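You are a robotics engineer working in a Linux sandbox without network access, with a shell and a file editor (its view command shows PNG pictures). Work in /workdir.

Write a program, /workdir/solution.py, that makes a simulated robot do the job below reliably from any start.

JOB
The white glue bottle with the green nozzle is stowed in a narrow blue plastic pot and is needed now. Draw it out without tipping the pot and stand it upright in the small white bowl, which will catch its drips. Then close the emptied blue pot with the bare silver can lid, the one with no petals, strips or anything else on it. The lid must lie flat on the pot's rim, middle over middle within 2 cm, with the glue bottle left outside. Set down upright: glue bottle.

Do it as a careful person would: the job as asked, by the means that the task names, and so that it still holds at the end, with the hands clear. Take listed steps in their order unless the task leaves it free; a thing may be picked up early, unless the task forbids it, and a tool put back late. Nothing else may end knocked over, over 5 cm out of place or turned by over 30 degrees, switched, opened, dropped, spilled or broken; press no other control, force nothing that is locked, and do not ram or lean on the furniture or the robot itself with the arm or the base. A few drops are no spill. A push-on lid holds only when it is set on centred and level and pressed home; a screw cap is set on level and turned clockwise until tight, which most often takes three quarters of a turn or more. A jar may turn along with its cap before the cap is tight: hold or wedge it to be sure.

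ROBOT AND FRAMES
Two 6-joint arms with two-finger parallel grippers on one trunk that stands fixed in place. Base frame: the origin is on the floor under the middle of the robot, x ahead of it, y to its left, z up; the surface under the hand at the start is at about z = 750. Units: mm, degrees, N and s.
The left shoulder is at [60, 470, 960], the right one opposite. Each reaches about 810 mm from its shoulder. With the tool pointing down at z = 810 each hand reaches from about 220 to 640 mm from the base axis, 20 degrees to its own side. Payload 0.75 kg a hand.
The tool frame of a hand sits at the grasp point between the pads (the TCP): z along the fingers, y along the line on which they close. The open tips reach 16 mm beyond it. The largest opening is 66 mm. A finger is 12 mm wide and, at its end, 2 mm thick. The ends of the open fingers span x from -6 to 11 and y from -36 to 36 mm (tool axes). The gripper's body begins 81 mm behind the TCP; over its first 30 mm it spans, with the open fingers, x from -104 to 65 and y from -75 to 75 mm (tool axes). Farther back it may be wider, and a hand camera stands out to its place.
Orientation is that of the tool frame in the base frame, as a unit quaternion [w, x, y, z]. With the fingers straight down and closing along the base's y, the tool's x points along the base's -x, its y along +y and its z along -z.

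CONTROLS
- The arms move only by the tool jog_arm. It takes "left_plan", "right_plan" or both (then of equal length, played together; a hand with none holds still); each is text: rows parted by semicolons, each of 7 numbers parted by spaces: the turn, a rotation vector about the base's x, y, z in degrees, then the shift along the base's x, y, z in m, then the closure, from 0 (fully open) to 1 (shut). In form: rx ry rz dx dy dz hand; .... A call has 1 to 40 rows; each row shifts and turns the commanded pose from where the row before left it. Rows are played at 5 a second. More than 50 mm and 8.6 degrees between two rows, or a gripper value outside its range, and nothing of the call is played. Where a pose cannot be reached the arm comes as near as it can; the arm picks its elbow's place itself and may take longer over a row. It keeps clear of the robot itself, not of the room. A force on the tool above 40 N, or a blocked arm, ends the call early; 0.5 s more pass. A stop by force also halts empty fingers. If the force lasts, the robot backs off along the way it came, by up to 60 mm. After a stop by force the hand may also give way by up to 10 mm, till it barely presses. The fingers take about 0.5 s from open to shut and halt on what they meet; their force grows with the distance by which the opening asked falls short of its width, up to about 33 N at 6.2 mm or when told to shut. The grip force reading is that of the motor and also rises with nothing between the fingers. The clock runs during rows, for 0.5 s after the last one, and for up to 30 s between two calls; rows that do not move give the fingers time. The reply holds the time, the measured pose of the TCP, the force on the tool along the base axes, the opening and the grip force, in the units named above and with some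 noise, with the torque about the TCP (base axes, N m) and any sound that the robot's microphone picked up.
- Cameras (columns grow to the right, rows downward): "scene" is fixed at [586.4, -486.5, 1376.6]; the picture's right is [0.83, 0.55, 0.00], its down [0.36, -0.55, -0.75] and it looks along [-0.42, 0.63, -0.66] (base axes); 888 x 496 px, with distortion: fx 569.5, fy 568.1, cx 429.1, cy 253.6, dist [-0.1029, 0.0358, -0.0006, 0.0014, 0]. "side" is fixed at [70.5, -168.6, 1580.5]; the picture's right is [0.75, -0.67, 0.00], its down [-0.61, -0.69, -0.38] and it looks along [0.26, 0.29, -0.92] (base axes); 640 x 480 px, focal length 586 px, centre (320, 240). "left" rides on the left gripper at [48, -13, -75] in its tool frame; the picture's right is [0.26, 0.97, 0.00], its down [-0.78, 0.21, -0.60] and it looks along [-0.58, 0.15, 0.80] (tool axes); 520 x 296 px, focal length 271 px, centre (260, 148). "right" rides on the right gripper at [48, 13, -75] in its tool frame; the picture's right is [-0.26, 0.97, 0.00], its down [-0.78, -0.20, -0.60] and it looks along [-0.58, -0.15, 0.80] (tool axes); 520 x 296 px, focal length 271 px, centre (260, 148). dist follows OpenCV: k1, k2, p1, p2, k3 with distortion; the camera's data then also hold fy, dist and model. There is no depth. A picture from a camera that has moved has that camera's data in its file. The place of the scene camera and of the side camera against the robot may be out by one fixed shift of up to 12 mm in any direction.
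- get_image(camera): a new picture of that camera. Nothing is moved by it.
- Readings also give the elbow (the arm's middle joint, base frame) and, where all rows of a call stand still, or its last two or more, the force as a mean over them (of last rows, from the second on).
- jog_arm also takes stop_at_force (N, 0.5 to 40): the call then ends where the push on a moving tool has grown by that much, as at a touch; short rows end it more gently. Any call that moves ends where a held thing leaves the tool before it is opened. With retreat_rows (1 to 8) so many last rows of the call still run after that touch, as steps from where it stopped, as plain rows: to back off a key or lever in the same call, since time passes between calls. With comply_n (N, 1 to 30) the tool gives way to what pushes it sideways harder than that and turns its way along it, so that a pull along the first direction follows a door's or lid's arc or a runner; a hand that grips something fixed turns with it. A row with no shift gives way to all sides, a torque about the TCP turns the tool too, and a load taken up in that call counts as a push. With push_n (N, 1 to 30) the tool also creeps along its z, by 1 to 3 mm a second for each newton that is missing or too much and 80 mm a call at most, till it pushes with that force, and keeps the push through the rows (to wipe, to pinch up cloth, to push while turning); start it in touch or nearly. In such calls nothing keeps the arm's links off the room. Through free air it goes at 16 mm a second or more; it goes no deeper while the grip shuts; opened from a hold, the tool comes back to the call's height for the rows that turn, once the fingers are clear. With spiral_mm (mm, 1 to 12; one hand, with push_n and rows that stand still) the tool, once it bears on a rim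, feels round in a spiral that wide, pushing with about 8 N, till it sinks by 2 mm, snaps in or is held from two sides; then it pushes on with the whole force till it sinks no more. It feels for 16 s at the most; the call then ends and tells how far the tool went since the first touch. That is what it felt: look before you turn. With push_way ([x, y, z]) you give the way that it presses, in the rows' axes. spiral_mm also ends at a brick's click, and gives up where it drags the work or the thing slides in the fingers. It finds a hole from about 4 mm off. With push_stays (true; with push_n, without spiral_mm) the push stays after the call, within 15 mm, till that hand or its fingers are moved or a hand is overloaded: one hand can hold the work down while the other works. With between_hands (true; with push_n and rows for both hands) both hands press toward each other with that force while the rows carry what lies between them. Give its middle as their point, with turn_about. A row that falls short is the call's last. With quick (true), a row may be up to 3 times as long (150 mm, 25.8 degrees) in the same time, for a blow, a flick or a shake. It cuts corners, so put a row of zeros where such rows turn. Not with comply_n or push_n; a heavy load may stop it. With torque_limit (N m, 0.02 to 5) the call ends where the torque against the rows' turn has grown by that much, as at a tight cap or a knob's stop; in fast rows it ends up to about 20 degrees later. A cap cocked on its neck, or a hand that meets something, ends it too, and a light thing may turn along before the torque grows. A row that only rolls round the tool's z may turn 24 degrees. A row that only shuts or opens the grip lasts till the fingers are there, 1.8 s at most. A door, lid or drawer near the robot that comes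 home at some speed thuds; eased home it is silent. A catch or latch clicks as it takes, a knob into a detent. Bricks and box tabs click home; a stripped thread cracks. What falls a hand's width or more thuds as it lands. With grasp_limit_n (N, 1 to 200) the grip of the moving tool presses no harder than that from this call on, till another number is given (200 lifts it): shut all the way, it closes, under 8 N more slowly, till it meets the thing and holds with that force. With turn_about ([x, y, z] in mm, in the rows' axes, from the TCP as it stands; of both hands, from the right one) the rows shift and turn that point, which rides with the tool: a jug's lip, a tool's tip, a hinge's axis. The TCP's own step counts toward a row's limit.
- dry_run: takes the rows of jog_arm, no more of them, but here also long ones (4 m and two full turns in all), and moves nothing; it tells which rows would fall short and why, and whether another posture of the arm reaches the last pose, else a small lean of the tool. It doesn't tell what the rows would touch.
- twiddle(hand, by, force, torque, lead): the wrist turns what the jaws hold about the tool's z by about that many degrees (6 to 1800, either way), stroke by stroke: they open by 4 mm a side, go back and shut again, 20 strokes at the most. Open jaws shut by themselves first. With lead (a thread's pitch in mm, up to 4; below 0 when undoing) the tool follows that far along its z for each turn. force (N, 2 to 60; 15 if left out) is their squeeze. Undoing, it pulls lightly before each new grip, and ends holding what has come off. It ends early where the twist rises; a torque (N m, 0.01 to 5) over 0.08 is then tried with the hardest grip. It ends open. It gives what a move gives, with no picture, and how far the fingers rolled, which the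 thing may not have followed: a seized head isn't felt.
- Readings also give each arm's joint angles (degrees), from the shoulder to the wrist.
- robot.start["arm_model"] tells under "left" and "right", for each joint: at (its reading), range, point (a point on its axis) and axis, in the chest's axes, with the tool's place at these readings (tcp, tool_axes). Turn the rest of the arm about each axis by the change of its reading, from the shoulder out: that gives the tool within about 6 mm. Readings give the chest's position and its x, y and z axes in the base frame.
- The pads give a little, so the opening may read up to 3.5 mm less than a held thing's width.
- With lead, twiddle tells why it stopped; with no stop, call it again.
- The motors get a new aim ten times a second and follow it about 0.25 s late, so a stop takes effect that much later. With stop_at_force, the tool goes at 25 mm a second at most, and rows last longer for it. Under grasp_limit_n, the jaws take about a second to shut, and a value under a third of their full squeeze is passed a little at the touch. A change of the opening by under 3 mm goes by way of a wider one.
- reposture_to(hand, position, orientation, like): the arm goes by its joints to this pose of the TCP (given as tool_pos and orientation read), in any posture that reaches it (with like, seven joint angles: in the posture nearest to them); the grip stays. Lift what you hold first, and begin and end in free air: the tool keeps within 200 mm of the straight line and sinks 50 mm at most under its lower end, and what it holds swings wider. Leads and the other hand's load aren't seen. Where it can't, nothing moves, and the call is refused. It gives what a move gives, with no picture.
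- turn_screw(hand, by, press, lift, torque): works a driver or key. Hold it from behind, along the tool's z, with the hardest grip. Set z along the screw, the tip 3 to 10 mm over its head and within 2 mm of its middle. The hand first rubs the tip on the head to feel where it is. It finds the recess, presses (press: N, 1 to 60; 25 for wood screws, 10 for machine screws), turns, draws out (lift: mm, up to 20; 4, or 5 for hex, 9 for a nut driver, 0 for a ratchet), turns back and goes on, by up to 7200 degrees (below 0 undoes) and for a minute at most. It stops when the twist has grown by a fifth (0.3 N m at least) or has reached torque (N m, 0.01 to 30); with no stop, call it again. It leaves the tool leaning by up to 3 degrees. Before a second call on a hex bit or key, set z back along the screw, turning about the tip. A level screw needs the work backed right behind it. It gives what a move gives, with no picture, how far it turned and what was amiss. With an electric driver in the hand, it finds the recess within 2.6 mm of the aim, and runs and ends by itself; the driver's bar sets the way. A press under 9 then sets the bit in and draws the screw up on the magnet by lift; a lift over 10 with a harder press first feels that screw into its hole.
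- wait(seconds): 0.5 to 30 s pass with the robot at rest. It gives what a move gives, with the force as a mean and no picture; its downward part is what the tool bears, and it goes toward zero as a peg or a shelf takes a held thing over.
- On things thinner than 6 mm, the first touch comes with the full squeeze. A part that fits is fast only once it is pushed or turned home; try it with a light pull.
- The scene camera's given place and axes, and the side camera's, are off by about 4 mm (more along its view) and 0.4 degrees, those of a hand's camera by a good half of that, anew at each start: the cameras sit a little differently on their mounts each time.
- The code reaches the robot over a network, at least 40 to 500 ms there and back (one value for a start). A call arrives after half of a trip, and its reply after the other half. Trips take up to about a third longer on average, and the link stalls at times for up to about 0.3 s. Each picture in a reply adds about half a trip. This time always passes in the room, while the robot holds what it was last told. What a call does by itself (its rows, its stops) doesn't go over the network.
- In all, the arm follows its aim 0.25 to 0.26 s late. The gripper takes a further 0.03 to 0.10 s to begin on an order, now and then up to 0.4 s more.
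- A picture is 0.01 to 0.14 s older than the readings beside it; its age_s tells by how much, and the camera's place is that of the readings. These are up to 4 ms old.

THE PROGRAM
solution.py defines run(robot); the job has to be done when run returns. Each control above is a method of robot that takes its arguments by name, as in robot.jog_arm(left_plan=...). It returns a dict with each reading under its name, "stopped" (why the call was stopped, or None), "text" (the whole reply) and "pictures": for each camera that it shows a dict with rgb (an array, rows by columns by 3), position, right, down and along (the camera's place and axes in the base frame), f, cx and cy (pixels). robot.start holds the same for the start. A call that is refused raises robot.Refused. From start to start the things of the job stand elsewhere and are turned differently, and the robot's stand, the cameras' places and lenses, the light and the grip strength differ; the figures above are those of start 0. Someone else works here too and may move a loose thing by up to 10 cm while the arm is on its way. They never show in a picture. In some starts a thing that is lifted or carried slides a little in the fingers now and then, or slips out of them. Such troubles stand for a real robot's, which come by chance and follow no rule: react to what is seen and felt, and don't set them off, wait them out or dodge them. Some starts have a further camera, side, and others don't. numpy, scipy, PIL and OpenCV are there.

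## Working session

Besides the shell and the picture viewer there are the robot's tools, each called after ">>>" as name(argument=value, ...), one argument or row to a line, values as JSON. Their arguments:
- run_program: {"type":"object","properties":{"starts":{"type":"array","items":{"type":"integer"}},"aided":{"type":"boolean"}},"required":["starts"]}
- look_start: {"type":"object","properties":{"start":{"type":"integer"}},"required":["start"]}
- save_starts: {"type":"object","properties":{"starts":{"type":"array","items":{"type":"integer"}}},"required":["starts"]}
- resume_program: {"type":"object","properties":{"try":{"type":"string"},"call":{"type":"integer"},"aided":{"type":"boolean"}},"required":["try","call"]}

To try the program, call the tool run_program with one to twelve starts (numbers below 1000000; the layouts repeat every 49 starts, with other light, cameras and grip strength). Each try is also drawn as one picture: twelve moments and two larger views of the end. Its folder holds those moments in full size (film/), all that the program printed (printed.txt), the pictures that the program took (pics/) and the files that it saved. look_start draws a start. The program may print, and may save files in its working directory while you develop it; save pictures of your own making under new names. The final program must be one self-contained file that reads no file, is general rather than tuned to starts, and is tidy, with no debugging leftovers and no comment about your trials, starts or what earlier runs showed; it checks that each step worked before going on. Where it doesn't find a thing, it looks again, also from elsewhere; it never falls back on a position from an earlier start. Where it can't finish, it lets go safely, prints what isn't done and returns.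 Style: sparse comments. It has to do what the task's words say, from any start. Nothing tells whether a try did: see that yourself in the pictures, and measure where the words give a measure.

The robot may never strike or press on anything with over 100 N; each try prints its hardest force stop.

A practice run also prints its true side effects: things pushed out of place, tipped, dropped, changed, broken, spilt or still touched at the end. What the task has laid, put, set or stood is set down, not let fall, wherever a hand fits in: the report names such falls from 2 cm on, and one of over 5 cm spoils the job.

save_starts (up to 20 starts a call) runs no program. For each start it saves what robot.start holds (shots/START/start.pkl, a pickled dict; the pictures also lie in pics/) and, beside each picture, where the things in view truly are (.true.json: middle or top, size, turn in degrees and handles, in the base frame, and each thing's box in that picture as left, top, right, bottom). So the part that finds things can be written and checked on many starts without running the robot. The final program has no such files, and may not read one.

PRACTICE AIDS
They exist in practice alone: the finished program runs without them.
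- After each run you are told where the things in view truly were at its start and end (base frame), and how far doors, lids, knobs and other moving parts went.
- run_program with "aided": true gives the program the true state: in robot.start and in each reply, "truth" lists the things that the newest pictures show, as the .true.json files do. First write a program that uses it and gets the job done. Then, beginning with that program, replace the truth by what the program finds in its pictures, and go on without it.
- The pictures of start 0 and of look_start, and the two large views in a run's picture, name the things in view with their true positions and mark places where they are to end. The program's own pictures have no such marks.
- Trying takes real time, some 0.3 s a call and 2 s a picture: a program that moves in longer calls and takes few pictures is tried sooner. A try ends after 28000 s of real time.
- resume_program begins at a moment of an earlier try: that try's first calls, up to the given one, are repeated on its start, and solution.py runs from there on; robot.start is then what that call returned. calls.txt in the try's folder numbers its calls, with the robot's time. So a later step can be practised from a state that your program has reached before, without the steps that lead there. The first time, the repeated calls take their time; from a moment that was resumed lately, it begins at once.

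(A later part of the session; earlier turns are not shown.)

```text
      TRUE 30 glue bottle [260.0, -95.0, 930.0] tilt 1 yaw -111.0
      TRUE 32 glue bottle [260.0, -95.0, 867.0] tilt 1 yaw -111.0
      TRUE 34 glue bottle [261.0, -93.0, 866.0] tilt 0 yaw -110.0
      TRUE 35 glue bottle [261.0, -95.0, 869.0] tilt 1 yaw -110.0
      TRUE 37 glue bottle [261.0, -94.0, 837.0] tilt 1 yaw -110.0
      TRUE 38 glue bottle [260.0, -96.0, 835.0] tilt 1 yaw -110.0
width 26.4
      TRUE 40 glue bottle [259.0, -94.0, 829.0] tilt 0 yaw -111.0
      TRUE 41 glue bottle [259.0, -96.0, 828.0] tilt 1 yaw -110.0
      TRUE 42 glue bottle [259.0, -94.0, 822.0] tilt 0 yaw -110.0
      TRUE 43 glue bottle [258.0, -95.0, 820.0] tilt 1 yaw -111.0
      TRUE 44 glue bottle [259.0, -96.0, 818.0] tilt 1 yaw -111.0
      TRUE 45 glue bottle [259.0, -95.0, 815.0] tilt 0 yaw -110.0
      TRUE 73 bare can lid [380.0, -209.0, 839.0] tilt 6 yaw -90.0
      TRUE 75 bare can lid [378.0, -210.0, 882.0] tilt 9 yaw -90.0
width 0.9 0.6
      TRUE 79 bare can lid [472.0, -86.0, 892.0] tilt 6 yaw -76.0
      TRUE 80 bare can lid [471.0, -83.0, 890.0] tilt 6 yaw -75.0
      TRUE 81 bare can lid [470.0, -83.0, 888.0] tilt 6 yaw -75.0
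      TRUE 84 bare can lid [468.0, -13.0, 877.0] tilt 6 yaw -75.0
      TRUE 85 bare can lid [471.0, -12.0, 877.0] tilt 6 yaw -75.0
      TRUE 87 bare can lid [471.0, -13.0, 857.0] tilt 6 yaw -76.0
      TRUE 88 bare can lid [469.0, -13.0, 858.0] tilt 6 yaw -75.0
      TRUE 92 bare can lid [471.0, -13.0, 854.0] tilt 6 yaw -76.0
      TRUE 93 bare can lid [471.0, -14.0, 849.0] tilt 6 yaw -76.0
      TRUE 94 bare can lid [471.0, -13.0, 847.0] tilt 6 yaw -76.0
      TRUE 96 bare can lid [471.0, -13.0, 845.0] tilt 5 yaw -76.0
      TRUE 98 bare can lid [471.0, -12.0, 843.0] tilt 3 yaw -76.0
      TRUE 100 bare can lid [471.0, -13.0, 843.0] tilt 0 yaw -76.0

start 8: the program ran to its end; ended at 105 s after 91 calls; force stops 0; side effects: none; picture: runs/009_start8/film.png
truly, at the start (base frame, mm): glue bottle middle [520.0, 40.0, 812.0], turned -90.0 degrees; bead bowl top [385.0, 114.0, 757.0], turned -94.0 degrees; bare can lid middle [430.0, -160.0, 836.0], turned -90.0 degrees; plastic pot middle [520.0, 40.0, 796.0], turned -90.0 degrees; glue nozzle middle [520.0, 40.0, 883.0], turned to 180.0 degrees (shut 0.0, open 180.0); bowl middle [385.0, 114.0, 769.0], turned -94.0 degrees; glue bottle collar middle [520.0, 40.0, 865.0], turned -90.0 degrees; bead jar middle [430.0, -160.0, 792.0], turned -90.0 degrees
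truly, at the end (base frame, mm): glue bottle middle [381.0, 109.0, 815.0], turned -95.0 degrees; bead bowl top [385.0, 111.0, 757.0], turned -93.0 degrees; bare can lid middle [524.0, -48.0, 751.0], turned 86.0 degrees; plastic pot middle [517.0, 44.0, 796.0], turned -87.0 degrees; glue nozzle middle [381.0, 109.0, 886.0], turned to 180.0 degrees (shut 0.0, open 180.0); glue bottle collar middle [381.0, 109.0, 868.0], turned -95.0 degrees; bowl middle [385.0, 111.0, 769.0], turned -93.0 degrees; bead jar middle [430.0, -160.0, 792.0], turned -90.0 degrees; paper sheet middle [633.0, -99.0, 750.0]; paper rose middle [716.0, -4.0, 801.0], turned -90.0 degrees; paper rose middle [651.0, 120.0, 802.0], turned -90.0 degrees; can lid with two petals middle [710.0, -169.0, 791.0], turned -90.0 degrees; pencil middle [747.0, -40.0, 793.0], turned 68.0 degrees; paper petal middle [744.0, -144.0, 801.0]; tassel stand middle [722.0, 117.0, 838.0], turned -90.0 degrees; paper scrap middle [692.0, 125.0, 790.0]
truly, parts that move: glue nozzle turns from 0 (shut) to 180 (open) degrees: 180 at the start, 180 to 180 on the way, 180 at the end; hot glue stick slides from 0 (shut) to 44 (open) mm: 0 at the start, 0 to 0 on the way, 0 at the end; glue gun switch slides from 0 (shut) to 12 (open) mm: 0 at the start, 0 to 0 on the way, 0 at the end; glue gun trigger slides from 0 (shut) to 10 (open) mm: -0 at the start, -0 to -0 on the way, -0 at the end
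 yaw -94.0
      TRUE 21 glue bottle [384.0, 112.0, 933.0] tilt 5 yaw -94.0
      TRUE 22 glue bottle [383.0, 111.0, 931.0] tilt 5 yaw -94.0
      TRUE 24 glue bottle [378.0, 109.0, 866.0] tilt 5 yaw -96.0
      TRUE 25 glue bottle [382.0, 106.0, 872.0] tilt 5 yaw -95.0
      TRUE 26 glue bottle [379.0, 109.0, 867.0] tilt 4 yaw -95.0
      TRUE 28 glue bottle [379.0, 108.0, 832.0] tilt 4 yaw -96.0
width 25.8
      TRUE 30 glue bottle [378.0, 108.0, 827.0] tilt 4 yaw -96.0
      TRUE 32 glue bottle [378.0, 108.0, 822.0] tilt 4 yaw -96.0
      TRUE 33 glue bottle [378.0, 108.0, 820.0] tilt 4 yaw -96.0
      TRUE 34 glue bottle [377.0, 108.0, 817.0] tilt 4 yaw -96.0
      TRUE 35 bowl [385.0, 111.0, 769.0] tilt 1 yaw -93.0
      TRUE 36 glue bottle [377.0, 106.0, 816.0] tilt 4 yaw -96.0
      TRUE 36 bowl [384.0, 111.0, 770.0] tilt 3 yaw -93.0
      TRUE 37 glue bottle [377.0, 109.0, 815.0] tilt 4 yaw -95.0
      TRUE 37 bowl [385.0, 111.0, 769.0] tilt 0 yaw -93.0
      TRUE 38 glue bottle [380.0, 109.0, 815.0] tilt 0 yaw -95.0
      TRUE 61 bare can lid [430.0, -159.0, 838.0] tilt 6 yaw -90.0
      TRUE 63 bare can lid [429.0, -161.0, 876.0] tilt 10 yaw -90.0
      TRUE 64 bare can lid [429.0, -160.0, 879.0] tilt 10 yaw -90.0
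width 1.0 0.8
      TRUE 67 bare can lid [517.0, -32.0, 886.0] tilt 7 yaw -76.0
      TRUE 68 bare can lid [519.0, -32.0, 884.0] tilt 7 yaw -76.0
      TRUE 69 bare can lid [522.0, -32.0, 890.0] tilt 7 yaw -76.0
      TRUE 71 bare can lid [519.0, 38.0, 871.0] tilt 7 yaw -76.0
      TRUE 72 bare can lid [520.0, 37.0, 866.0] tilt 7 yaw -76.0
      TRUE 73 bare can lid [518.0, 37.0, 865.0] tilt 8 yaw -76.0
      TRUE 74 bare can lid [520.0, 37.0, 868.0] tilt 7 yaw -76.0
      TRUE 75 bare can lid [521.0, 38.0, 870.0] tilt 7 yaw -76.0
      TRUE 76 bare can lid [521.0, 38.0, 856.0] tilt 7 yaw -76.0
      TRUE 79 bare can lid [523.0, 39.0, 856.0] tilt 7 yaw -76.0
      TRUE 80 bare can lid [522.0, 38.0, 849.0] tilt 7 yaw -76.0
      TRUE 82 bare can lid [522.0, 38.0, 847.0] tilt 7 yaw -76.0
      TRUE 85 bare can lid [522.0, 38.0, 844.0] tilt 3 yaw -76.0
      TRUE 86 plastic pot [519.0, 40.0, 795.0] tilt 2 yaw -89.0
      TRUE 87 bare can lid [523.0, -13.0, 840.0] tilt 6 yaw -75.0
      TRUE 87 plastic pot [517.0, 44.0, 796.0] tilt 0 yaw -87.0
      TRUE 88 bare can lid [522.0, -13.0, 842.0] tilt 3 yaw -76.0
      TRUE 89 bare can lid [524.0, -48.0, 754.0] tilt 177 yaw 86.0
      TRUE 90 bare can lid [524.0, -48.0, 751.0] tilt 180 yaw 86.0

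start 9: the program crashed; ended at 32 s after 26 calls; force stops 0; side effects: glue bottle is still touched; glue bottle/cap is still touched; picture: runs/009_start9/film.png
truly, at the start (base frame, mm): glue bottle middle [470.0, -10.0, 812.0], turned -90.0 degrees; bead bowl top [373.0, -48.0, 757.0], turned 84.0 degrees; bare can lid middle [380.0, -210.0, 836.0], turned -90.0 degrees; plastic pot middle [470.0, -10.0, 796.0], turned -90.0 degrees; glue nozzle middle [470.0, -10.0, 883.0], turned to 180.0 degrees (shut 0.0, open 180.0); glue bottle collar middle [470.0, -10.0, 865.0], turned -90.0 degrees; bead jar middle [380.0, -210.0, 792.0], turned -90.0 degrees; bowl middle [373.0, -48.0, 769.0], turned 84.0 degrees; paper sheet middle [570.0, -320.0, 751.0]; hot glue stick middle [531.0, 338.0, 884.0], slid to 0.0 (shut 0.0, open 44.0); paper rose middle [601.0, 70.0, 802.0], turned -90.0 degrees; paper sheet middle [583.0, -149.0, 750.0]; can lid with two petals middle [659.0, -219.0, 791.0], turned -90.0 degrees; paper scrap middle [624.0, 100.0, 790.0]; ruler middle [685.0, -304.0, 791.0], turned -121.0 degrees; paper petal middle [694.0, -194.0, 801.0]
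truly, at the end (base frame, mm): glue bottle middle [376.0, -44.0, 926.0], turned -99.0 degrees; bead bowl top [373.0, -48.0, 757.0], turned 84.0 degrees; bare can lid middle [380.0, -210.0, 836.0], turned -90.0 degrees; plastic pot middle [469.0, -7.0, 796.0], turned -90.0 degrees; glue bottle collar middle [375.0, -45.0, 979.0], turned -99.0 degrees; glue nozzle middle [375.0, -45.0, 997.0], turned to 180.0 degrees (shut 0.0, open 180.0); bowl middle [373.0, -48.0, 769.0], turned 84.0 degrees; bead jar middle [380.0, -210.0, 792.0], turned -90.0 degrees; paper rose middle [601.0, 70.0, 802.0], turned -90.0 degrees; paper sheet middle [583.0, -149.0, 750.0]; paper rose middle [666.0, -54.0, 801.0], turned -90.0 degrees; paper scrap middle [624.0, 100.0, 790.0]; paper scrap middle [642.0, 75.0, 790.0]; tassel stand middle [672.0, 67.0, 838.0], turned -90.0 degrees; pencil middle [697.0, -90.0, 793.0], turned 68.0 degrees; can lid with two petals middle [659.0, -219.0, 791.0], turned -90.0 degrees
truly, parts that move: glue nozzle turns from 0 (shut) to 180 (open) degrees: 180 at the start, 180 to 180 on the way, 180 at the end; hot glue stick slides from 0 (shut) to 44 (open) mm: 0 at the start, 0 to 0 on the way, 0 at the end; glue gun trigger slides from 0 (shut) to 10 (open) mm: -0 at the start, -0 to -0 on the way, -0 at the end
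      TRUE 0 glue bottle [470.0, -10.0, 812.0] tilt 0 yaw -90.0
      TRUE 0 bare can lid [380.0, -210.0, 836.0] tilt 0 yaw -90.0
      TRUE 0 plastic pot [470.0, -10.0, 796.0] tilt 0 yaw -90.0
      TRUE 0 bead jar [380.0, -210.0, 792.0] tilt 0 yaw -90.0
      TRUE 0 bowl [373.0, -48.0, 769.0] tilt 0 yaw 84.0
      TRUE 15 glue bottle [470.0, -7.0, 909.0] tilt 1 yaw -90.0
      TRUE 15 plastic pot [469.0, -7.0, 796.0] tilt 0 yaw -90.0
      TRUE 16 glue bottle [473.0, -6.0, 919.0] tilt 1 yaw -89.0
      TRUE 17 glue bottle [471.0, -7.0, 917.0] tilt 1 yaw -90.0
      TRUE 18 glue bottle [471.0, -6.0, 914.0] tilt 1 yaw -90.0
width 26.5 26.6
      TRUE 20 glue bottle [394.0, 63.0, 926.0] tilt 1 yaw -99.0
      TRUE 22 glue bottle [376.0, -41.0, 923.0] tilt 1 yaw -99.0
      TRUE 23 glue bottle [374.0, -43.0, 922.0] tilt 1 yaw -99.0
      TRUE 24 glue bottle [375.0, -44.0, 926.0] tilt 1 yaw -99.0
Traceback (most recent call last):
  File "solution.py", line 225, in run
    try: _run(rec)
         ~~~~^^^^^
  File "solution.py", line 163, in run
    L.go(b + h * UP - rot @ PAD, rot, 18); pic('bowl%d' % h, 'left')
    ~~~~^^^^^^^^^^^^^^^^^^^^^^^^^^^^^^^^^
  File "solution.py", line 120, in go
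    if self.travel(pos, rot, speed)["stopped"]:
       ~~~~~~~~~~~^^^^^^^^^^^^^^^^^
  File "solution.py", line 109, in travel
    reply = self.play(aims)
  File "solution.py", line 89, in play
    reply = self.robot.jog_arm(**{self.hand + "_plan": ";".join(rows)}, **options)
  File "solution.py", line 217, in call
    r = f(**k); s.log.append((name, k, r)); s._note(r)
Refused: row 1 steps farther than a row can; nothing moved

start 10: the program ran to its end; ended at 104 s after 103 calls; force stops 0; side effects: glue bottle tipped; bead bowl tipped; bead bowl was pushed out of place; picture: runs/009_start10/film.png
truly, at the start (base frame, mm): glue bottle middle [520.0, -10.0, 812.0], turned -90.0 degrees; bead bowl top [318.0, -13.0, 757.0], turned 10.0 degrees; bare can lid middle [430.0, -210.0, 836.0], turned -90.0 degrees; plastic pot middle [520.0, -10.0, 796.0], turned -90.0 degrees; glue nozzle middle [520.0, -10.0, 883.0], turned to 180.0 degrees (shut 0.0, open 180.0); glue bottle collar middle [520.0, -10.0, 865.0], turned -90.0 degrees; bead jar middle [430.0, -210.0, 792.0], turned -90.0 degrees; bowl middle [318.0, -13.0, 769.0], turned 10.0 degrees; paper rose middle [651.0, 70.0, 802.0], turned -90.0 degrees; hot glue stick middle [581.0, 338.0, 884.0], slid to 0.0 (shut 0.0, open 44.0); paper scrap middle [674.0, 100.0, 790.0]; glue gun switch middle [620.0, 345.0, 907.0], slid to 0.0 (shut 0.0, open 12.0); paper sheet middle [633.0, -149.0, 750.0]; paper scrap middle [692.0, 75.0, 790.0]; tassel stand middle [722.0, 67.0, 838.0], turned -90.0 degrees; paper sheet middle [620.0, -320.0, 751.0]
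truly, at the end (base frame, mm): glue bottle middle [246.0, 26.0, 769.0], turned -121.0 degrees; bead bowl top [306.0, -10.0, 784.0], turned 29.0 degrees; bare can lid middle [517.0, -8.0, 843.0], turned -74.0 degrees; plastic pot middle [518.0, -7.0, 796.0], turned -87.0 degrees; bead jar middle [430.0, -210.0, 792.0], turned -90.0 degrees; paper sheet middle [633.0, -149.0, 750.0]; bowl middle [297.0, -5.0, 789.0], turned 29.0 degrees; paper rose middle [716.0, -54.0, 801.0], turned -90.0 degrees; paper rose middle [651.0, 70.0, 802.0], turned -90.0 degrees; can lid with two petals middle [710.0, -219.0, 791.0], turned -90.0 degrees; pencil middle [747.0, -90.0, 793.0], turned 68.0 degrees; paper petal middle [744.0, -194.0, 801.0]; tassel stand middle [722.0, 67.0, 838.0], turned -90.0 degrees; paper scrap middle [692.0, 75.0, 790.0]; glue bottle collar middle [201.0, 53.0, 764.0], turned -121.0 degrees; paper scrap middle [674.0, 100.0, 790.0]
truly, parts that move: glue nozzle turns from 0 (shut) to 180 (open) degrees: 180 at the start, 180 to 180 on the way, 180 at the end; hot glue stick slides from 0 (shut) to 44 (open) mm: 0 at the start, 0 to 0 on the way, 0 at the end; glue gun switch slides from 0 (shut) to 12 (open) mm: 0 at the start, 0 to 0 on the way, 0 at the end
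RUE 20 glue bottle [515.0, -15.0, 814.0] tilt 6 yaw -89.0
      TRUE 20 plastic pot [518.0, -13.0, 798.0] tilt 5 yaw -90.0
      TRUE 21 glue bottle [517.0, -14.0, 916.0] tilt 7 yaw -89.0
      TRUE 21 plastic pot [518.0, -8.0, 796.0] tilt 0 yaw -87.0
      TRUE 23 glue bottle [516.0, -15.0, 922.0] tilt 6 yaw -89.0
width 26.3 26.2
      TRUE 26 glue bottle [343.0, 85.0, 935.0] tilt 6 yaw -105.0
      TRUE 28 glue bottle [313.0, -21.0, 923.0] tilt 6 yaw -106.0
      TRUE 29 glue bottle [314.0, -21.0, 929.0] tilt 6 yaw -105.0
      TRUE 31 glue bottle [314.0, -20.0, 866.0] tilt 6 yaw -106.0
      TRUE 35 glue bottle [312.0, -21.0, 833.0] tilt 6 yaw -106.0
      TRUE 37 glue bottle [312.0, -22.0, 831.0] tilt 6 yaw -106.0
width 26.2
      TRUE 39 glue bottle [312.0, -24.0, 827.0] tilt 5 yaw -106.0
      TRUE 40 glue bottle [311.0, -24.0, 824.0] tilt 5 yaw -106.0
      TRUE 41 glue bottle [311.0, -24.0, 821.0] tilt 5 yaw -106.0
      TRUE 41 bowl [318.0, -14.0, 769.0] tilt 2 yaw 11.0
      TRUE 42 glue bottle [311.0, -24.0, 819.0] tilt 5 yaw -106.0
      TRUE 42 bowl [317.0, -16.0, 772.0] tilt 9 yaw 10.0
      TRUE 44 glue bottle [256.0, 21.0, 775.0] tilt 97 yaw -122.0
      TRUE 44 bowl [306.0, -10.0, 783.0] tilt 47 yaw 18.0
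      TRUE 45 glue bottle [246.0, 26.0, 769.0] tilt 96 yaw -121.0
      TRUE 45 bowl [297.0, -5.0, 789.0] tilt 64 yaw 29.0
      TRUE 68 bare can lid [431.0, -209.0, 839.0] tilt 6 yaw -90.0
      TRUE 69 bare can lid [431.0, -209.0, 841.0] tilt 10 yaw -89.0
      TRUE 71 bare can lid [427.0, -210.0, 881.0] tilt 11 yaw -89.0
      TRUE 72 bare can lid [429.0, -209.0, 885.0] tilt 10 yaw -89.0
      TRUE 73 bare can lid [430.0, -209.0, 887.0] tilt 10 yaw -89.0
width 0.7 0.7
      TRUE 76 bare can lid [516.0, -77.0, 889.0] tilt 8 yaw -74.0
      TRUE 77 bare can lid [519.0, -76.0, 890.0] tilt 8 yaw -74.0
      TRUE 78 bare can lid [517.0, -77.0, 889.0] tilt 8 yaw -74.0
      TRUE 81 bare can lid [516.0, -9.0, 870.0] tilt 8 yaw -74.0
      TRUE 82 bare can lid [518.0, -9.0, 870.0] tilt 8 yaw -74.0
      TRUE 86 bare can lid [519.0, -9.0, 857.0] tilt 8 yaw -74.0
      TRUE 89 bare can lid [519.0, -8.0, 853.0] tilt 8 yaw -74.0
      TRUE 90 bare can lid [518.0, -8.0, 849.0] tilt 8 yaw -74.0
      TRUE 91 bare can lid [517.0, -8.0, 847.0] tilt 8 yaw -74.0
      TRUE 92 bare can lid [519.0, -8.0, 847.0] tilt 7 yaw -74.0
      TRUE 93 bare can lid [519.0, -8.0, 845.0] tilt 7 yaw -74.0
      TRUE 96 bare can lid [518.0, -8.0, 843.0] tilt 0 yaw -74.0

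start 11: the program ran to its end; ended at 100 s after 96 calls; force stops 0; side effects: none; picture: runs/009_start11/film.png
truly, at the start (base frame, mm): glue bottle middle [520.0, 90.0, 812.0], turned -90.0 degrees; bead bowl top [389.0, 177.0, 757.0], turned 129.0 degrees; bare can lid middle [430.0, -110.0, 836.0], turned -90.0 degrees; plastic pot middle [520.0, 90.0, 796.0], turned -90.0 degrees; glue nozzle middle [520.0, 90.0, 883.0], turned to 180.0 degrees (shut 0.0, open 180.0); bowl middle [389.0, 177.0, 769.0], turned 129.0 degrees; glue bottle collar middle [520.0, 90.0, 865.0], turned -90.0 degrees; bead jar middle [430.0, -110.0, 792.0], turned -90.0 degrees; hot glue stick middle [581.0, 438.0, 884.0], slid to 0.0 (shut 0.0, open 44.0); glue gun switch middle [621.0, 445.0, 907.0], slid to 0.0 (shut 0.0, open 12.0); paper rose middle [651.0, 170.0, 802.0], turned -90.0 degrees; paper scrap middle [674.0, 200.0, 790.0]; glue gun middle [671.0, 454.0, 838.0], turned 10.0 degrees; paper scrap middle [692.0, 175.0, 790.0]; tassel stand middle [722.0, 167.0, 838.0], turned -90.0 degrees; glue gun trigger middle [666.0, 453.0, 849.0], slid to -0.0 (shut 0.0, open 10.0)
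truly, at the end (base frame, mm): glue bottle middle [385.0, 175.0, 815.0], turned -93.0 degrees; bead bowl top [389.0, 177.0, 757.0], turned 129.0 degrees; bare can lid middle [518.0, 97.0, 843.0], turned -74.0 degrees; plastic pot middle [519.0, 91.0, 796.0], turned -91.0 degrees; glue nozzle middle [385.0, 175.0, 886.0], turned to 180.0 degrees (shut 0.0, open 180.0); glue bottle collar middle [385.0, 175.0, 868.0], turned -93.0 degrees; bead jar middle [430.0, -110.0, 792.0], turned -90.0 degrees; bowl middle [389.0, 177.0, 769.0], turned 129.0 degrees; paper sheet middle [633.0, -49.0, 750.0]; paper rose middle [716.0, 46.0, 801.0], turned -90.0 degrees; paper rose middle [651.0, 170.0, 802.0], turned -90.0 degrees; can lid with two petals middle [709.0, -119.0, 791.0], turned -90.0 degrees; pencil middle [747.0, 10.0, 793.0], turned 68.0 degrees; paper petal middle [744.0, -94.0, 801.0]; tassel stand middle [722.0, 167.0, 838.0], turned -90.0 degrees; paper petal middle [753.0, -116.0, 802.0]
truly, parts that move: glue nozzle turns from 0 (shut) to 180 (open) degrees: 180 at the start, 180 to 180 on the way, 180 at the end; hot glue stick slides from 0 (shut) to 44 (open) mm: 0 at the start, 0 to 0 on the way, 0 at the end; glue gun switch slides from 0 (shut) to 12 (open) mm: 0 at the start, 0 to 0 on the way, 0 at the end; glue gun trigger slides from 0 (shut) to 10 (open) mm: -0 at the start, -0 to -0 on the way, -0 at the end
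      TRUE 0 glue bottle [520.0, 90.0, 812.0] tilt 0 yaw -90.0
      TRUE 0 bare can lid [430.0, -110.0, 836.0] tilt 0 yaw -90.0
      TRUE 0 plastic pot [520.0, 90.0, 796.0] tilt 0 yaw -90.0
      TRUE 0 bowl [389.0, 177.0, 769.0] tilt 0 yaw 129.0
      TRUE 0 bead jar [430.0, -110.0, 792.0] tilt 0 yaw -90.0
      TRUE 17 glue bottle [515.0, 90.0, 912.0] tilt 2 yaw -90.0
      TRUE 17 plastic pot [519.0, 92.0, 796.0] tilt 0 yaw -91.0
      TRUE 18 glue bottle [518.0, 90.0, 921.0] tilt 1 yaw -90.0
      TRUE 19 glue bottle [519.0, 90.0, 924.0] tilt 0 yaw -90.0
width 26.7 26.7
      TRUE 21 glue bottle [374.0, 284.0, 933.0] tilt 1 yaw -92.0
      TRUE 23 glue bottle [384.0, 176.0, 926.0] tilt 1 yaw -93.0
      TRUE 24 glue bottle [386.0, 176.0, 925.0] tilt 1 yaw -92.0
      TRUE 26 glue bottle [386.0, 177.0, 865.0] tilt 1 yaw -92.0
      TRUE 28 glue bottle [385.0, 178.0, 829.0] tilt 1 yaw -92.0
width 26.7
      TRUE 30 glue bottle [385.0, 177.0, 826.0] tilt 1 yaw -93.0
      TRUE 31 glue bottle [384.0, 178.0, 822.0] tilt 1 yaw -93.0
      TRUE 32 glue bottle [385.0, 177.0, 820.0] tilt 1 yaw -92.0
      TRUE 33 glue bottle [385.0, 176.0, 817.0] tilt 1 yaw -93.0
      TRUE 34 glue bottle [385.0, 176.0, 815.0] tilt 1 yaw -93.0
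      TRUE 58 bare can lid [430.0, -109.0, 839.0] tilt 7 yaw -90.0
      TRUE 59 bare can lid [431.0, -108.0, 845.0] tilt 7 yaw -90.0
      TRUE 61 bare can lid [430.0, -111.0, 881.0] tilt 8 yaw -89.0
      TRUE 62 bare can lid [432.0, -109.0, 885.0] tilt 8 yaw -90.0
      TRUE 63 bare can lid [431.0, -109.0, 891.0] tilt 7 yaw -89.0
width 0.7 0.7
      TRUE 66 bare can lid [517.0, 20.0, 896.0] tilt 5 yaw -74.0
      TRUE 71 bare can lid [516.0, 89.0, 880.0] tilt 5 yaw -74.0
      TRUE 72 bare can lid [517.0, 89.0, 882.0] tilt 5 yaw -74.0
      TRUE 76 bare can lid [517.0, 90.0, 866.0] tilt 5 yaw -74.0
      TRUE 79 bare can lid [518.0, 90.0, 861.0] tilt 5 yaw -74.0
      TRUE 81 bare can lid [517.0, 89.0, 851.0] tilt 5 yaw -74.0
      TRUE 83 bare can lid [518.0, 90.0, 846.0] tilt 5 yaw -74.0
      TRUE 85 bare can lid [518.0, 90.0, 844.0] tilt 4 yaw -74.0
      TRUE 88 bare can lid [520.0, 91.0, 843.0] tilt 2 yaw -74.0
      TRUE 90 bare can lid [518.0, 90.0, 843.0] tilt 0 yaw -74.0
      TRUE 92 bare can lid [518.0, 97.0, 843.0] tilt 0 yaw -74.0

start 12: the program ran to its end; ended at 115 s after 102 calls; force stops 0; side effects: none; picture: runs/009_start12/film.png
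truly, at the start (base frame, mm): glue bottle middle [520.0, 40.0, 812.0], turned -90.0 degrees; bead bowl top [271.0, -20.0, 757.0], turned -80.0 degrees; bare can lid middle [430.0, -160.0, 836.0], turned -90.0 degrees; plastic pot middle [520.0, 40.0, 796.0], turned -90.0 degrees; bead jar middle [430.0, -160.0, 792.0], turned -90.0 degrees; glue nozzle middle [520.0, 40.0, 883.0], turned to 180.0 degrees (shut 0.0, open 180.0); glue bottle collar middle [520.0, 40.0, 865.0], turned -90.0 degrees; bowl middle [271.0, -20.0, 769.0], turned -80.0 degrees; paper sheet middle [620.0, -270.0, 751.0]; paper sheet middle [633.0, -99.0, 750.0]; hot glue stick middle [581.0, 388.0, 884.0], slid to 0.0 (shut 0.0, open 44.0); paper rose middle [651.0, 120.0, 802.0], turned -90.0 degrees; glue gun switch middle [621.0, 395.0, 907.0], slid to 0.0 (shut 0.0, open 12.0); can lid with two petals middle [709.0, -169.0, 791.0], turned -90.0 degrees; paper scrap middle [674.0, 150.0, 790.0]; ruler middle [735.0, -254.0, 791.0], turned -121.0 degrees
truly, at the end (base frame, mm): glue bottle middle [278.0, -20.0, 815.0], turned -112.0 degrees; bead bowl top [272.0, -19.0, 757.0], turned -80.0 degrees; bare can lid middle [519.0, 47.0, 843.0], turned -75.0 degrees; plastic pot middle [520.0, 41.0, 796.0], turned -90.0 degrees; bead jar middle [430.0, -160.0, 792.0], turned -90.0 degrees; glue nozzle middle [278.0, -20.0, 886.0], turned to 180.0 degrees (shut 0.0, open 180.0); glue bottle collar middle [278.0, -20.0, 868.0], turned -112.0 degrees; paper sheet middle [633.0, -99.0, 750.0]; paper rose middle [716.0, -4.0, 801.0], turned -90.0 degrees; paper rose middle [651.0, 120.0, 802.0], turned -90.0 degrees; bowl middle [272.0, -19.0, 769.0], turned -80.0 degrees; can lid with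 two petals middle [709.0, -169.0, 791.0], turned -90.0 degrees; pencil middle [747.0, -40.0, 793.0], turned 68.0 degrees; paper scrap middle [692.0, 125.0, 790.0]; paper petal middle [744.0, -144.0, 801.0]; tassel stand middle [722.0, 117.0, 838.0], turned -90.0 degrees
truly, parts that move: glue nozzle turns from 0 (shut) to 180 (open) degrees: 180 at the start, 180 to 180 on the way, 180 at the end; hot glue stick slides from 0 (shut) to 44 (open) mm: 0 at the start, 0 to 0 on the way, 0 at the end; glue gun switch slides from 0 (shut) to 12 (open) mm: 0 at the start, 0 to 0 on the way, 0 at the end
0, -20.0, 769.0] tilt 0 yaw -80.0
      TRUE 15 glue bottle [522.0, 41.0, 812.0] tilt 0 yaw -89.0
      TRUE 16 glue bottle [521.0, 42.0, 913.0] tilt 1 yaw -89.0
      TRUE 17 glue bottle [522.0, 42.0, 921.0] tilt 1 yaw -88.0
      TRUE 18 glue bottle [521.0, 42.0, 917.0] tilt 1 yaw -88.0
      TRUE 19 glue bottle [522.0, 42.0, 922.0] tilt 0 yaw -89.0
width 26.5 26.3
      TRUE 21 glue bottle [307.0, 85.0, 934.0] tilt 1 yaw -112.0
      TRUE 23 glue bottle [273.0, -17.0, 930.0] tilt 0 yaw -112.0
      TRUE 24 glue bottle [273.0, -19.0, 928.0] tilt 0 yaw -112.0
      TRUE 25 glue bottle [273.0, -17.0, 923.0] tilt 0 yaw -112.0
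      TRUE 28 glue bottle [274.0, -17.0, 865.0] tilt 0 yaw -112.0
      TRUE 30 glue bottle [273.0, -18.0, 831.0] tilt 0 yaw -113.0
      TRUE 31 glue bottle [276.0, -18.0, 829.0] tilt 0 yaw -112.0
width 26.3
      TRUE 34 glue bottle [277.0, -20.0, 829.0] tilt 1 yaw -113.0
      TRUE 35 glue bottle [277.0, -17.0, 824.0] tilt 0 yaw -112.0
      TRUE 36 glue bottle [276.0, -16.0, 819.0] tilt 0 yaw -112.0
      TRUE 37 glue bottle [276.0, -19.0, 820.0] tilt 0 yaw -113.0
      TRUE 38 glue bottle [276.0, -18.0, 817.0] tilt 0 yaw -112.0
      TRUE 39 glue bottle [276.0, -18.0, 815.0] tilt 0 yaw -112.0
      TRUE 41 glue bottle [278.0, -20.0, 815.0] tilt 0 yaw -112.0
      TRUE 67 bare can lid [430.0, -159.0, 839.0] tilt 8 yaw -90.0
      TRUE 68 bare can lid [432.0, -158.0, 848.0] tilt 7 yaw -91.0
      TRUE 70 bare can lid [430.0, -158.0, 882.0] tilt 8 yaw -91.0
      TRUE 71 bare can lid [430.0, -157.0, 888.0] tilt 8 yaw -90.0
      TRUE 72 bare can lid [432.0, -159.0, 891.0] tilt 8 yaw -91.0
width 0.8 0.8
      TRUE 75 bare can lid [516.0, -23.0, 892.0] tilt 7 yaw -76.0
      TRUE 76 bare can lid [520.0, -25.0, 892.0] tilt 7 yaw -76.0
      TRUE 78 bare can lid [519.0, -26.0, 890.0] tilt 7 yaw -76.0
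      TRUE 80 bare can lid [519.0, 44.0, 877.0] tilt 7 yaw -76.0
      TRUE 82 bare can lid [517.0, 45.0, 874.0] tilt 7 yaw -76.0
      TRUE 83 bare can lid [518.0, 45.0, 876.0] tilt 7 yaw -76.0
      TRUE 85 bare can lid [519.0, 46.0, 860.0] tilt 7 yaw -76.0
      TRUE 88 bare can lid [520.0, 46.0, 857.0] tilt 7 yaw -76.0
      TRUE 89 bare can lid [518.0, 46.0, 851.0] tilt 7 yaw -76.0
      TRUE 90 bare can lid [519.0, 47.0, 849.0] tilt 7 yaw -76.0
      TRUE 92 bare can lid [518.0, 46.0, 846.0] tilt 6 yaw -76.0
      TRUE 94 plastic pot [520.0, 42.0, 796.0] tilt 1 yaw -90.0
      TRUE 96 bare can lid [519.0, 47.0, 843.0] tilt 0 yaw -75.0

start 13: the program ran to its end; ended at 98 s after 94 calls; force stops 0; side effects: none; picture: runs/009_start13/film.png
truly, at the start (base frame, mm): glue bottle middle [470.0, 40.0, 812.0], turned -90.0 degrees; bead bowl top [258.0, -10.0, 757.0], turned 99.0 degrees; bare can lid middle [380.0, -160.0, 836.0], turned -90.0 degrees; plastic pot middle [470.0, 40.0, 796.0], turned -90.0 degrees; bead jar middle [380.0, -160.0, 792.0], turned -90.0 degrees; glue nozzle middle [470.0, 40.0, 883.0], turned to 180.0 degrees (shut 0.0, open 180.0); glue bottle collar middle [470.0, 40.0, 865.0], turned -90.0 degrees; bowl middle [258.0, -10.0, 769.0], turned 99.0 degrees; hot glue stick middle [531.0, 388.0, 884.0], slid to 0.0 (shut 0.0, open 44.0); paper sheet middle [583.0, -99.0, 750.0]; paper rose middle [601.0, 120.0, 802.0], turned -90.0 degrees; glue gun switch middle [571.0, 395.0, 907.0], slid to 0.0 (shut 0.0, open 12.0); paper sheet middle [570.0, -270.0, 751.0]; paper scrap middle [624.0, 150.0, 790.0]; can lid with two petals middle [659.0, -169.0, 791.0], turned -90.0 degrees; paper scrap middle [642.0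, 125.0, 790.0]
truly, at the end (base frame, mm): glue bottle middle [263.0, -11.0, 815.0], turned -110.0 degrees; bead bowl top [258.0, -10.0, 757.0], turned 99.0 degrees; bare can lid middle [475.0, 37.0, 843.0], turned -76.0 degrees; plastic pot middle [471.0, 43.0, 796.0], turned -89.0 degrees; paper sheet middle [583.0, -99.0, 750.0]; bead jar middle [380.0, -160.0, 792.0], turned -90.0 degrees; glue nozzle middle [263.0, -11.0, 886.0], turned to 180.0 degrees (shut 0.0, open 180.0); glue bottle collar middle [263.0, -11.0, 868.0], turned -110.0 degrees; paper rose middle [666.0, -4.0, 801.0], turned -90.0 degrees; can lid with two petals middle [659.0, -169.0, 791.0], turned -90.0 degrees; paper rose middle [601.0, 120.0, 802.0], turned -90.0 degrees; pencil middle [697.0, -40.0, 793.0], turned 68.0 degrees; paper petal middle [694.0, -144.0, 801.0]; paper petal middle [703.0, -166.0, 802.0]; paper scrap middle [722.0, -73.0, 790.0]; tassel stand middle [672.0, 117.0, 838.0], turned -90.0 degrees
truly, parts that move: glue nozzle turns from 0 (shut) to 180 (open) degrees: 180 at the start, 180 to 180 on the way, 180 at the end; hot glue stick slides from 0 (shut) to 44 (open) mm: 0 at the start, 0 to 0 on the way, 0 at the end; glue gun switch slides from 0 (shut) to 12 (open) mm: 0 at the start, 0 to 0 on the way, 0 at the end
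      TRUE 0 glue bottle [470.0, 40.0, 812.0] tilt 0 yaw -90.0
      TRUE 0 bare can lid [380.0, -160.0, 836.0] tilt 0 yaw -90.0
      TRUE 0 plastic pot [470.0, 40.0, 796.0] tilt 0 yaw -90.0
      TRUE 0 bead jar [380.0, -160.0, 792.0] tilt 0 yaw -90.0
      TRUE 0 bowl [258.0, -10.0, 769.0] tilt 0 yaw 99.0
      TRUE 15 glue bottle [472.0, 42.0, 812.0] tilt 0 yaw -89.0
      TRUE 15 plastic pot [472.0, 42.0, 796.0] tilt 0 yaw -88.0
      TRUE 16 glue bottle [471.0, 42.0, 914.0] tilt 1 yaw -89.0
      TRUE 17 glue bottle [471.0, 40.0, 922.0] tilt 1 yaw -89.0
      TRUE 18 glue bottle [471.0, 40.0, 924.0] tilt 1 yaw -89.0
      TRUE 19 glue bottle [471.0, 40.0, 926.0] tilt 1 yaw -89.0
width 26.4 26.4
      TRUE 21 glue bottle [295.0, 92.0, 935.0] tilt 1 yaw -110.0
      TRUE 23 glue bottle [260.0, -9.0, 927.0] tilt 1 yaw -110.0
      TRUE 24 glue bottle [261.0, -9.0, 929.0] tilt 0 yaw -110.0
      TRUE 26 glue bottle [260.0, -9.0, 866.0] tilt 0 yaw -110.0
      TRUE 30 glue bottle [261.0, -9.0, 831.0] tilt 0 yaw -110.0
width 26.4
      TRUE 33 glue bottle [263.0, -9.0, 828.0] tilt 0 yaw -110.0
      TRUE 34 glue bottle [263.0, -8.0, 825.0] tilt 0 yaw -110.0
      TRUE 35 glue bottle [263.0, -8.0, 821.0] tilt 1 yaw -110.0
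      TRUE 36 glue bottle [262.0, -8.0, 818.0] tilt 0 yaw -110.0
      TRUE 37 glue bottle [263.0, -8.0, 816.0] tilt 0 yaw -109.0
      TRUE 39 glue bottle [263.0, -11.0, 815.0] tilt 0 yaw -110.0
      TRUE 63 bare can lid [380.0, -159.0, 838.0] tilt 5 yaw -90.0
      TRUE 65 bare can lid [380.0, -161.0, 878.0] tilt 10 yaw -90.0
width 1.3 0.8
      TRUE 69 bare can lid [471.0, -34.0, 887.0] tilt 6 yaw -75.0
      TRUE 70 bare can lid [474.0, -32.0, 893.0] tilt 6 yaw -75.0
      TRUE 72 bare can lid [472.0, 36.0, 875.0] tilt 6 yaw -75.0
      TRUE 73 bare can lid [475.0, 37.0, 875.0] tilt 6 yaw -76.0
      TRUE 74 bare can lid [474.0, 36.0, 871.0] tilt 6 yaw -76.0
      TRUE 75 bare can lid [474.0, 37.0, 875.0] tilt 6 yaw -76.0
      TRUE 77 bare can lid [475.0, 37.0, 860.0] tilt 6 yaw -76.0
      TRUE 80 bare can lid [475.0, 37.0, 857.0] tilt 6 yaw -76.0
      TRUE 81 bare can lid [475.0, 37.0, 854.0] tilt 6 yaw -76.0
      TRUE 82 bare can lid [475.0, 37.0, 851.0] tilt 6 yaw -76.0
      TRUE 83 bare can lid [475.0, 37.0, 848.0] tilt 6 yaw -76.0
      TRUE 84 bare can lid [475.0, 37.0, 846.0] tilt 6 yaw -76.0
      TRUE 85 bare can lid [475.0, 38.0, 845.0] tilt 4 yaw -76.0
      TRUE 88 bare can lid [475.0, 37.0, 843.0] tilt 0 yaw -76.0

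start 14: the program ran to its end; ended at 134 s after 134 calls; force stops 0; side effects: glue bottle tipped; bead bowl tipped; paper pot was pushed out of place; bead bowl was pushed out of place; picture: runs/009_start14/film.png
truly, at the start (base frame, mm): glue bottle middle [470.0, 40.0, 812.0], turned -90.0 degrees; bead bowl top [333.0, 222.0, 757.0], turned -50.0 degrees; bare can lid middle [380.0, -160.0, 836.0], turned -90.0 degrees; plastic pot middle [470.0, 40.0, 796.0], turned -90.0 degrees; bead jar middle [380.0, -160.0, 792.0], turned -90.0 degrees; glue nozzle middle [470.0, 40.0, 883.0], turned to 180.0 degrees (shut 0.0, open 180.0); glue bottle collar middle [470.0, 40.0, 865.0], turned -90.0 degrees; bowl middle [333.0, 222.0, 769.0], turned -50.0 degrees; hot glue stick middle [531.0, 388.0, 884.0], slid to 0.0 (shut 0.0, open 44.0); glue gun switch middle [571.0, 395.0, 907.0], slid to 0.0 (shut 0.0, open 12.0); glue gun middle [621.0, 404.0, 838.0], turned 10.0 degrees; paper rose middle [601.0, 120.0, 802.0], turned -90.0 degrees; paper sheet middle [583.0, -99.0, 750.0]; paper scrap middle [624.0, 150.0, 790.0]; paper scrap middle [642.0, 125.0, 790.0]; tassel stand middle [672.0, 117.0, 838.0], turned -90.0 degrees
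truly, at the end (base frame, mm): glue bottle middle [399.0, 279.0, 767.0], turned -45.0 degrees; bead bowl top [347.0, 227.0, 786.0], turned -40.0 degrees; bare can lid middle [481.0, 30.0, 843.0], turned -75.0 degrees; plastic pot middle [482.0, 31.0, 796.0], turned -57.0 degrees; bead jar middle [380.0, -160.0, 792.0], turned -90.0 degrees; paper sheet middle [583.0, -99.0, 750.0]; bowl middle [354.0, 235.0, 790.0], turned -40.0 degrees; paper rose middle [666.0, -4.0, 801.0], turned -90.0 degrees; can lid with two petals middle [659.0, -169.0, 791.0], turned -90.0 degrees; paper rose middle [601.0, 120.0, 802.0], turned -90.0 degrees; pencil middle [697.0, -40.0, 793.0], turned 68.0 degrees; paper petal middle [694.0, -144.0, 801.0]; paper petal middle [703.0, -166.0, 802.0]; paper scrap middle [722.0, -73.0, 790.0]; glue bottle collar middle [437.0, 316.0, 764.0], turned -45.0 degrees; paper sheet middle [570.0, -270.0, 751.0]
truly, parts that move: glue nozzle turns from 0 (shut) to 180 (open) degrees: 180 at the start, 180 to 180 on the way, 180 at the end; hot glue stick slides from 0 (shut) to 44 (open) mm: 0 at the start, 0 to 0 on the way, 0 at the end; glue gun switch slides from 0 (shut) to 12 (open) mm: 0 at the start, 0 to 0 on the way, 0 at the end
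E 53 glue bottle [489.0, 39.0, 924.0] tilt 8 yaw -54.0
width 26.8 26.1
      TRUE 55 glue bottle [326.0, 325.0, 934.0] tilt 9 yaw -49.0
      TRUE 57 glue bottle [343.0, 229.0, 928.0] tilt 8 yaw -48.0
      TRUE 59 glue bottle [347.0, 235.0, 865.0] tilt 7 yaw -47.0
      TRUE 60 glue bottle [346.0, 233.0, 866.0] tilt 6 yaw -48.0
      TRUE 62 glue bottle [351.0, 234.0, 834.0] tilt 6 yaw -47.0
      TRUE 63 glue bottle [351.0, 235.0, 832.0] tilt 6 yaw -47.0
width 26.1
      TRUE 65 glue bottle [351.0, 235.0, 829.0] tilt 6 yaw -47.0
      TRUE 66 glue bottle [351.0, 236.0, 826.0] tilt 6 yaw -47.0
      TRUE 67 glue bottle [352.0, 235.0, 824.0] tilt 6 yaw -47.0
      TRUE 68 glue bottle [353.0, 236.0, 821.0] tilt 6 yaw -47.0
      TRUE 68 bowl [335.0, 222.0, 770.0] tilt 4 yaw -50.0
      TRUE 69 glue bottle [353.0, 236.0, 819.0] tilt 6 yaw -47.0
      TRUE 69 bowl [339.0, 224.0, 773.0] tilt 13 yaw -51.0
      TRUE 70 glue bottle [355.0, 234.0, 819.0] tilt 6 yaw -47.0
      TRUE 70 bowl [341.0, 222.0, 773.0] tilt 13 yaw -51.0
      TRUE 72 glue bottle [350.0, 236.0, 816.0] tilt 13 yaw -46.0
      TRUE 72 bowl [335.0, 222.0, 769.0] tilt 0 yaw -47.0
      TRUE 73 glue bottle [399.0, 279.0, 767.0] tilt 94 yaw -45.0
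      TRUE 73 bowl [354.0, 235.0, 790.0] tilt 70 yaw -40.0
      TRUE 98 bare can lid [380.0, -159.0, 839.0] tilt 6 yaw -90.0
      TRUE 99 bare can lid [381.0, -158.0, 844.0] tilt 7 yaw -90.0
      TRUE 101 bare can lid [380.0, -159.0, 884.0] tilt 8 yaw -90.0
      TRUE 102 bare can lid [380.0, -160.0, 886.0] tilt 8 yaw -90.0
      TRUE 103 bare can lid [380.0, -159.0, 889.0] tilt 7 yaw -90.0
width 0.5 0.5
      TRUE 106 bare can lid [480.0, -41.0, 894.0] tilt 5 yaw -75.0
      TRUE 108 bare can lid [481.0, -40.0, 896.0] tilt 5 yaw -75.0
      TRUE 109 bare can lid [480.0, -41.0, 893.0] tilt 5 yaw -75.0
      TRUE 111 bare can lid [478.0, 29.0, 879.0] tilt 5 yaw -74.0
      TRUE 112 bare can lid [481.0, 29.0, 879.0] tilt 5 yaw -75.0
      TRUE 116 bare can lid [481.0, 29.0, 864.0] tilt 5 yaw -75.0
      TRUE 119 bare can lid [482.0, 30.0, 861.0] tilt 4 yaw -75.0
      TRUE 121 bare can lid [481.0, 30.0, 855.0] tilt 5 yaw -75.0
      TRUE 122 bare can lid [480.0, 29.0, 851.0] tilt 5 yaw -75.0
      TRUE 123 bare can lid [480.0, 29.0, 848.0] tilt 5 yaw -75.0
      TRUE 124 bare can lid [480.0, 29.0, 846.0] tilt 5 yaw -75.0
      TRUE 126 bare can lid [481.0, 30.0, 844.0] tilt 4 yaw -75.0
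      TRUE 128 bare can lid [481.0, 30.0, 843.0] tilt 0 yaw -75.0
```

```bash
cd /workdir && for s in 2 4 5 6 7 8 9 10 11 12 13 14; do echo "== $s"; grep -n -B3 -A3 -E "STOP|SOUND" runs/009_start$s/printed.txt | cut -c1-130 | head -24; done; echo; head -24 runs/009_start10/printed.txt | tail -19; head -20 runs/009_start8/printed.txt | tail -15
```

```text
== 2
13-      TRUE 40 plastic pot [485.0, -21.0, 796.0] tilt 0 yaw -45.0
14-      TRUE 41 glue bottle [490.0, -14.0, 812.0] tilt 0 yaw -45.0
15-      TRUE 41 plastic pot [486.0, -18.0, 796.0] tilt 0 yaw -44.0
16:      STOP 41 stopped in row 18 (left hand): the held thing left the tool; the commanded pose is now the measured one
17-width 26.7 0.0
18-      TRUE 65 glue bottle [494.0, -9.0, 814.0] tilt 5 yaw -45.0
19-      TRUE 65 plastic pot [489.0, -14.0, 798.0] tilt 5 yaw -44.0
== 4
9-      TRUE 18 glue bottle [518.0, 92.0, 924.0] tilt 1 yaw -95.0
10-width 26.7 26.3
11-      TRUE 20 glue bottle [453.0, 305.0, 764.0] tilt 90 yaw 149.0
12:      SOUND 20 ['heard: thud']
13:      STOP 20 stopped in row 13 (left hand): the held thing left the tool; the commanded pose is now the measured one
14-width 0.0
15-      TRUE 69 bare can lid [431.0, -110.0, 838.0] tilt 5 yaw -89.0
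16-      TRUE 70 bare can lid [432.0, -109.0, 842.0] tilt 13 yaw -88.0
== 5
7-      TRUE 19 plastic pot [470.0, 42.0, 796.0] tilt 0 yaw -92.0
8-      TRUE 20 glue bottle [459.0, 13.0, 812.0] tilt 0 yaw -92.0
9-      TRUE 20 plastic pot [459.0, 14.0, 796.0] tilt 0 yaw -93.0
10:      STOP 20 stopped in row 21 (left hand): the held thing left the tool; the commanded pose is now the measured one
11-width 26.4 0.0
12-      TRUE 42 glue bottle [461.0, 15.0, 813.0] tilt 3 yaw -92.0
13-      TRUE 43 glue bottle [459.0, 13.0, 921.0] tilt 3 yaw -93.0
== 6
== 7
== 8
== 9
== 10
== 11
== 12
== 13
== 14

      TRUE 19 glue bottle [517.0, -12.0, 813.0] tilt 3 yaw -90.0
      TRUE 19 plastic pot [519.0, -11.0, 797.0] tilt 2 yaw -90.0
      TRUE 20 glue bottle [515.0, -15.0, 814.0] tilt 6 yaw -89.0
      TRUE 20 plastic pot [518.0, -13.0, 798.0] tilt 5 yaw -90.0
      TRUE 21 glue bottle [517.0, -14.0, 916.0] tilt 7 yaw -89.0
      TRUE 21 plastic pot [518.0, -8.0, 796.0] tilt 0 yaw -87.0
      TRUE 23 glue bottle [516.0, -15.0, 922.0] tilt 6 yaw -89.0
width 26.3 26.2
      TRUE 26 glue bottle [343.0, 85.0, 935.0] tilt 6 yaw -105.0
      TRUE 28 glue bottle [313.0, -21.0, 923.0] tilt 6 yaw -106.0
      TRUE 29 glue bottle [314.0, -21.0, 929.0] tilt 6 yaw -105.0
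      TRUE 31 glue bottle [314.0, -20.0, 866.0] tilt 6 yaw -106.0
      TRUE 35 glue bottle [312.0, -21.0, 833.0] tilt 6 yaw -106.0
      TRUE 37 glue bottle [312.0, -22.0, 831.0] tilt 6 yaw -106.0
width 26.2
      TRUE 39 glue bottle [312.0, -24.0, 827.0] tilt 5 yaw -106.0
      TRUE 40 glue bottle [311.0, -24.0, 824.0] tilt 5 yaw -106.0
      TRUE 41 glue bottle [311.0, -24.0, 821.0] tilt 5 yaw -106.0
      TRUE 41 bowl [318.0, -14.0, 769.0] tilt 2 yaw 11.0
      TRUE 12 glue bottle [518.0, 39.0, 812.0] tilt 2 yaw -90.0
      TRUE 13 glue bottle [515.0, 36.0, 813.0] tilt 5 yaw -90.0
      TRUE 13 plastic pot [519.0, 38.0, 797.0] tilt 3 yaw -90.0
      TRUE 14 glue bottle [515.0, 38.0, 915.0] tilt 5 yaw -89.0
      TRUE 14 plastic pot [518.0, 41.0, 796.0] tilt 0 yaw -89.0
      TRUE 15 glue bottle [515.0, 37.0, 922.0] tilt 5 yaw -89.0
      TRUE 16 glue bottle [519.0, 34.0, 929.0] tilt 6 yaw -90.0
      TRUE 17 glue bottle [514.0, 39.0, 922.0] tilt 5 yaw -89.0
width 25.8 25.8
      TRUE 19 glue bottle [383.0, 221.0, 937.0] tilt 5 yaw -94.0
      TRUE 21 glue bottle [384.0, 112.0, 933.0] tilt 5 yaw -94.0
      TRUE 22 glue bottle [383.0, 111.0, 931.0] tilt 5 yaw -94.0
      TRUE 24 glue bottle [378.0, 109.0, 866.0] tilt 5 yaw -96.0
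      TRUE 25 glue bottle [382.0, 106.0, 872.0] tilt 5 yaw -95.0
      TRUE 26 glue bottle [379.0, 109.0, 867.0] tilt 4 yaw -95.0
```

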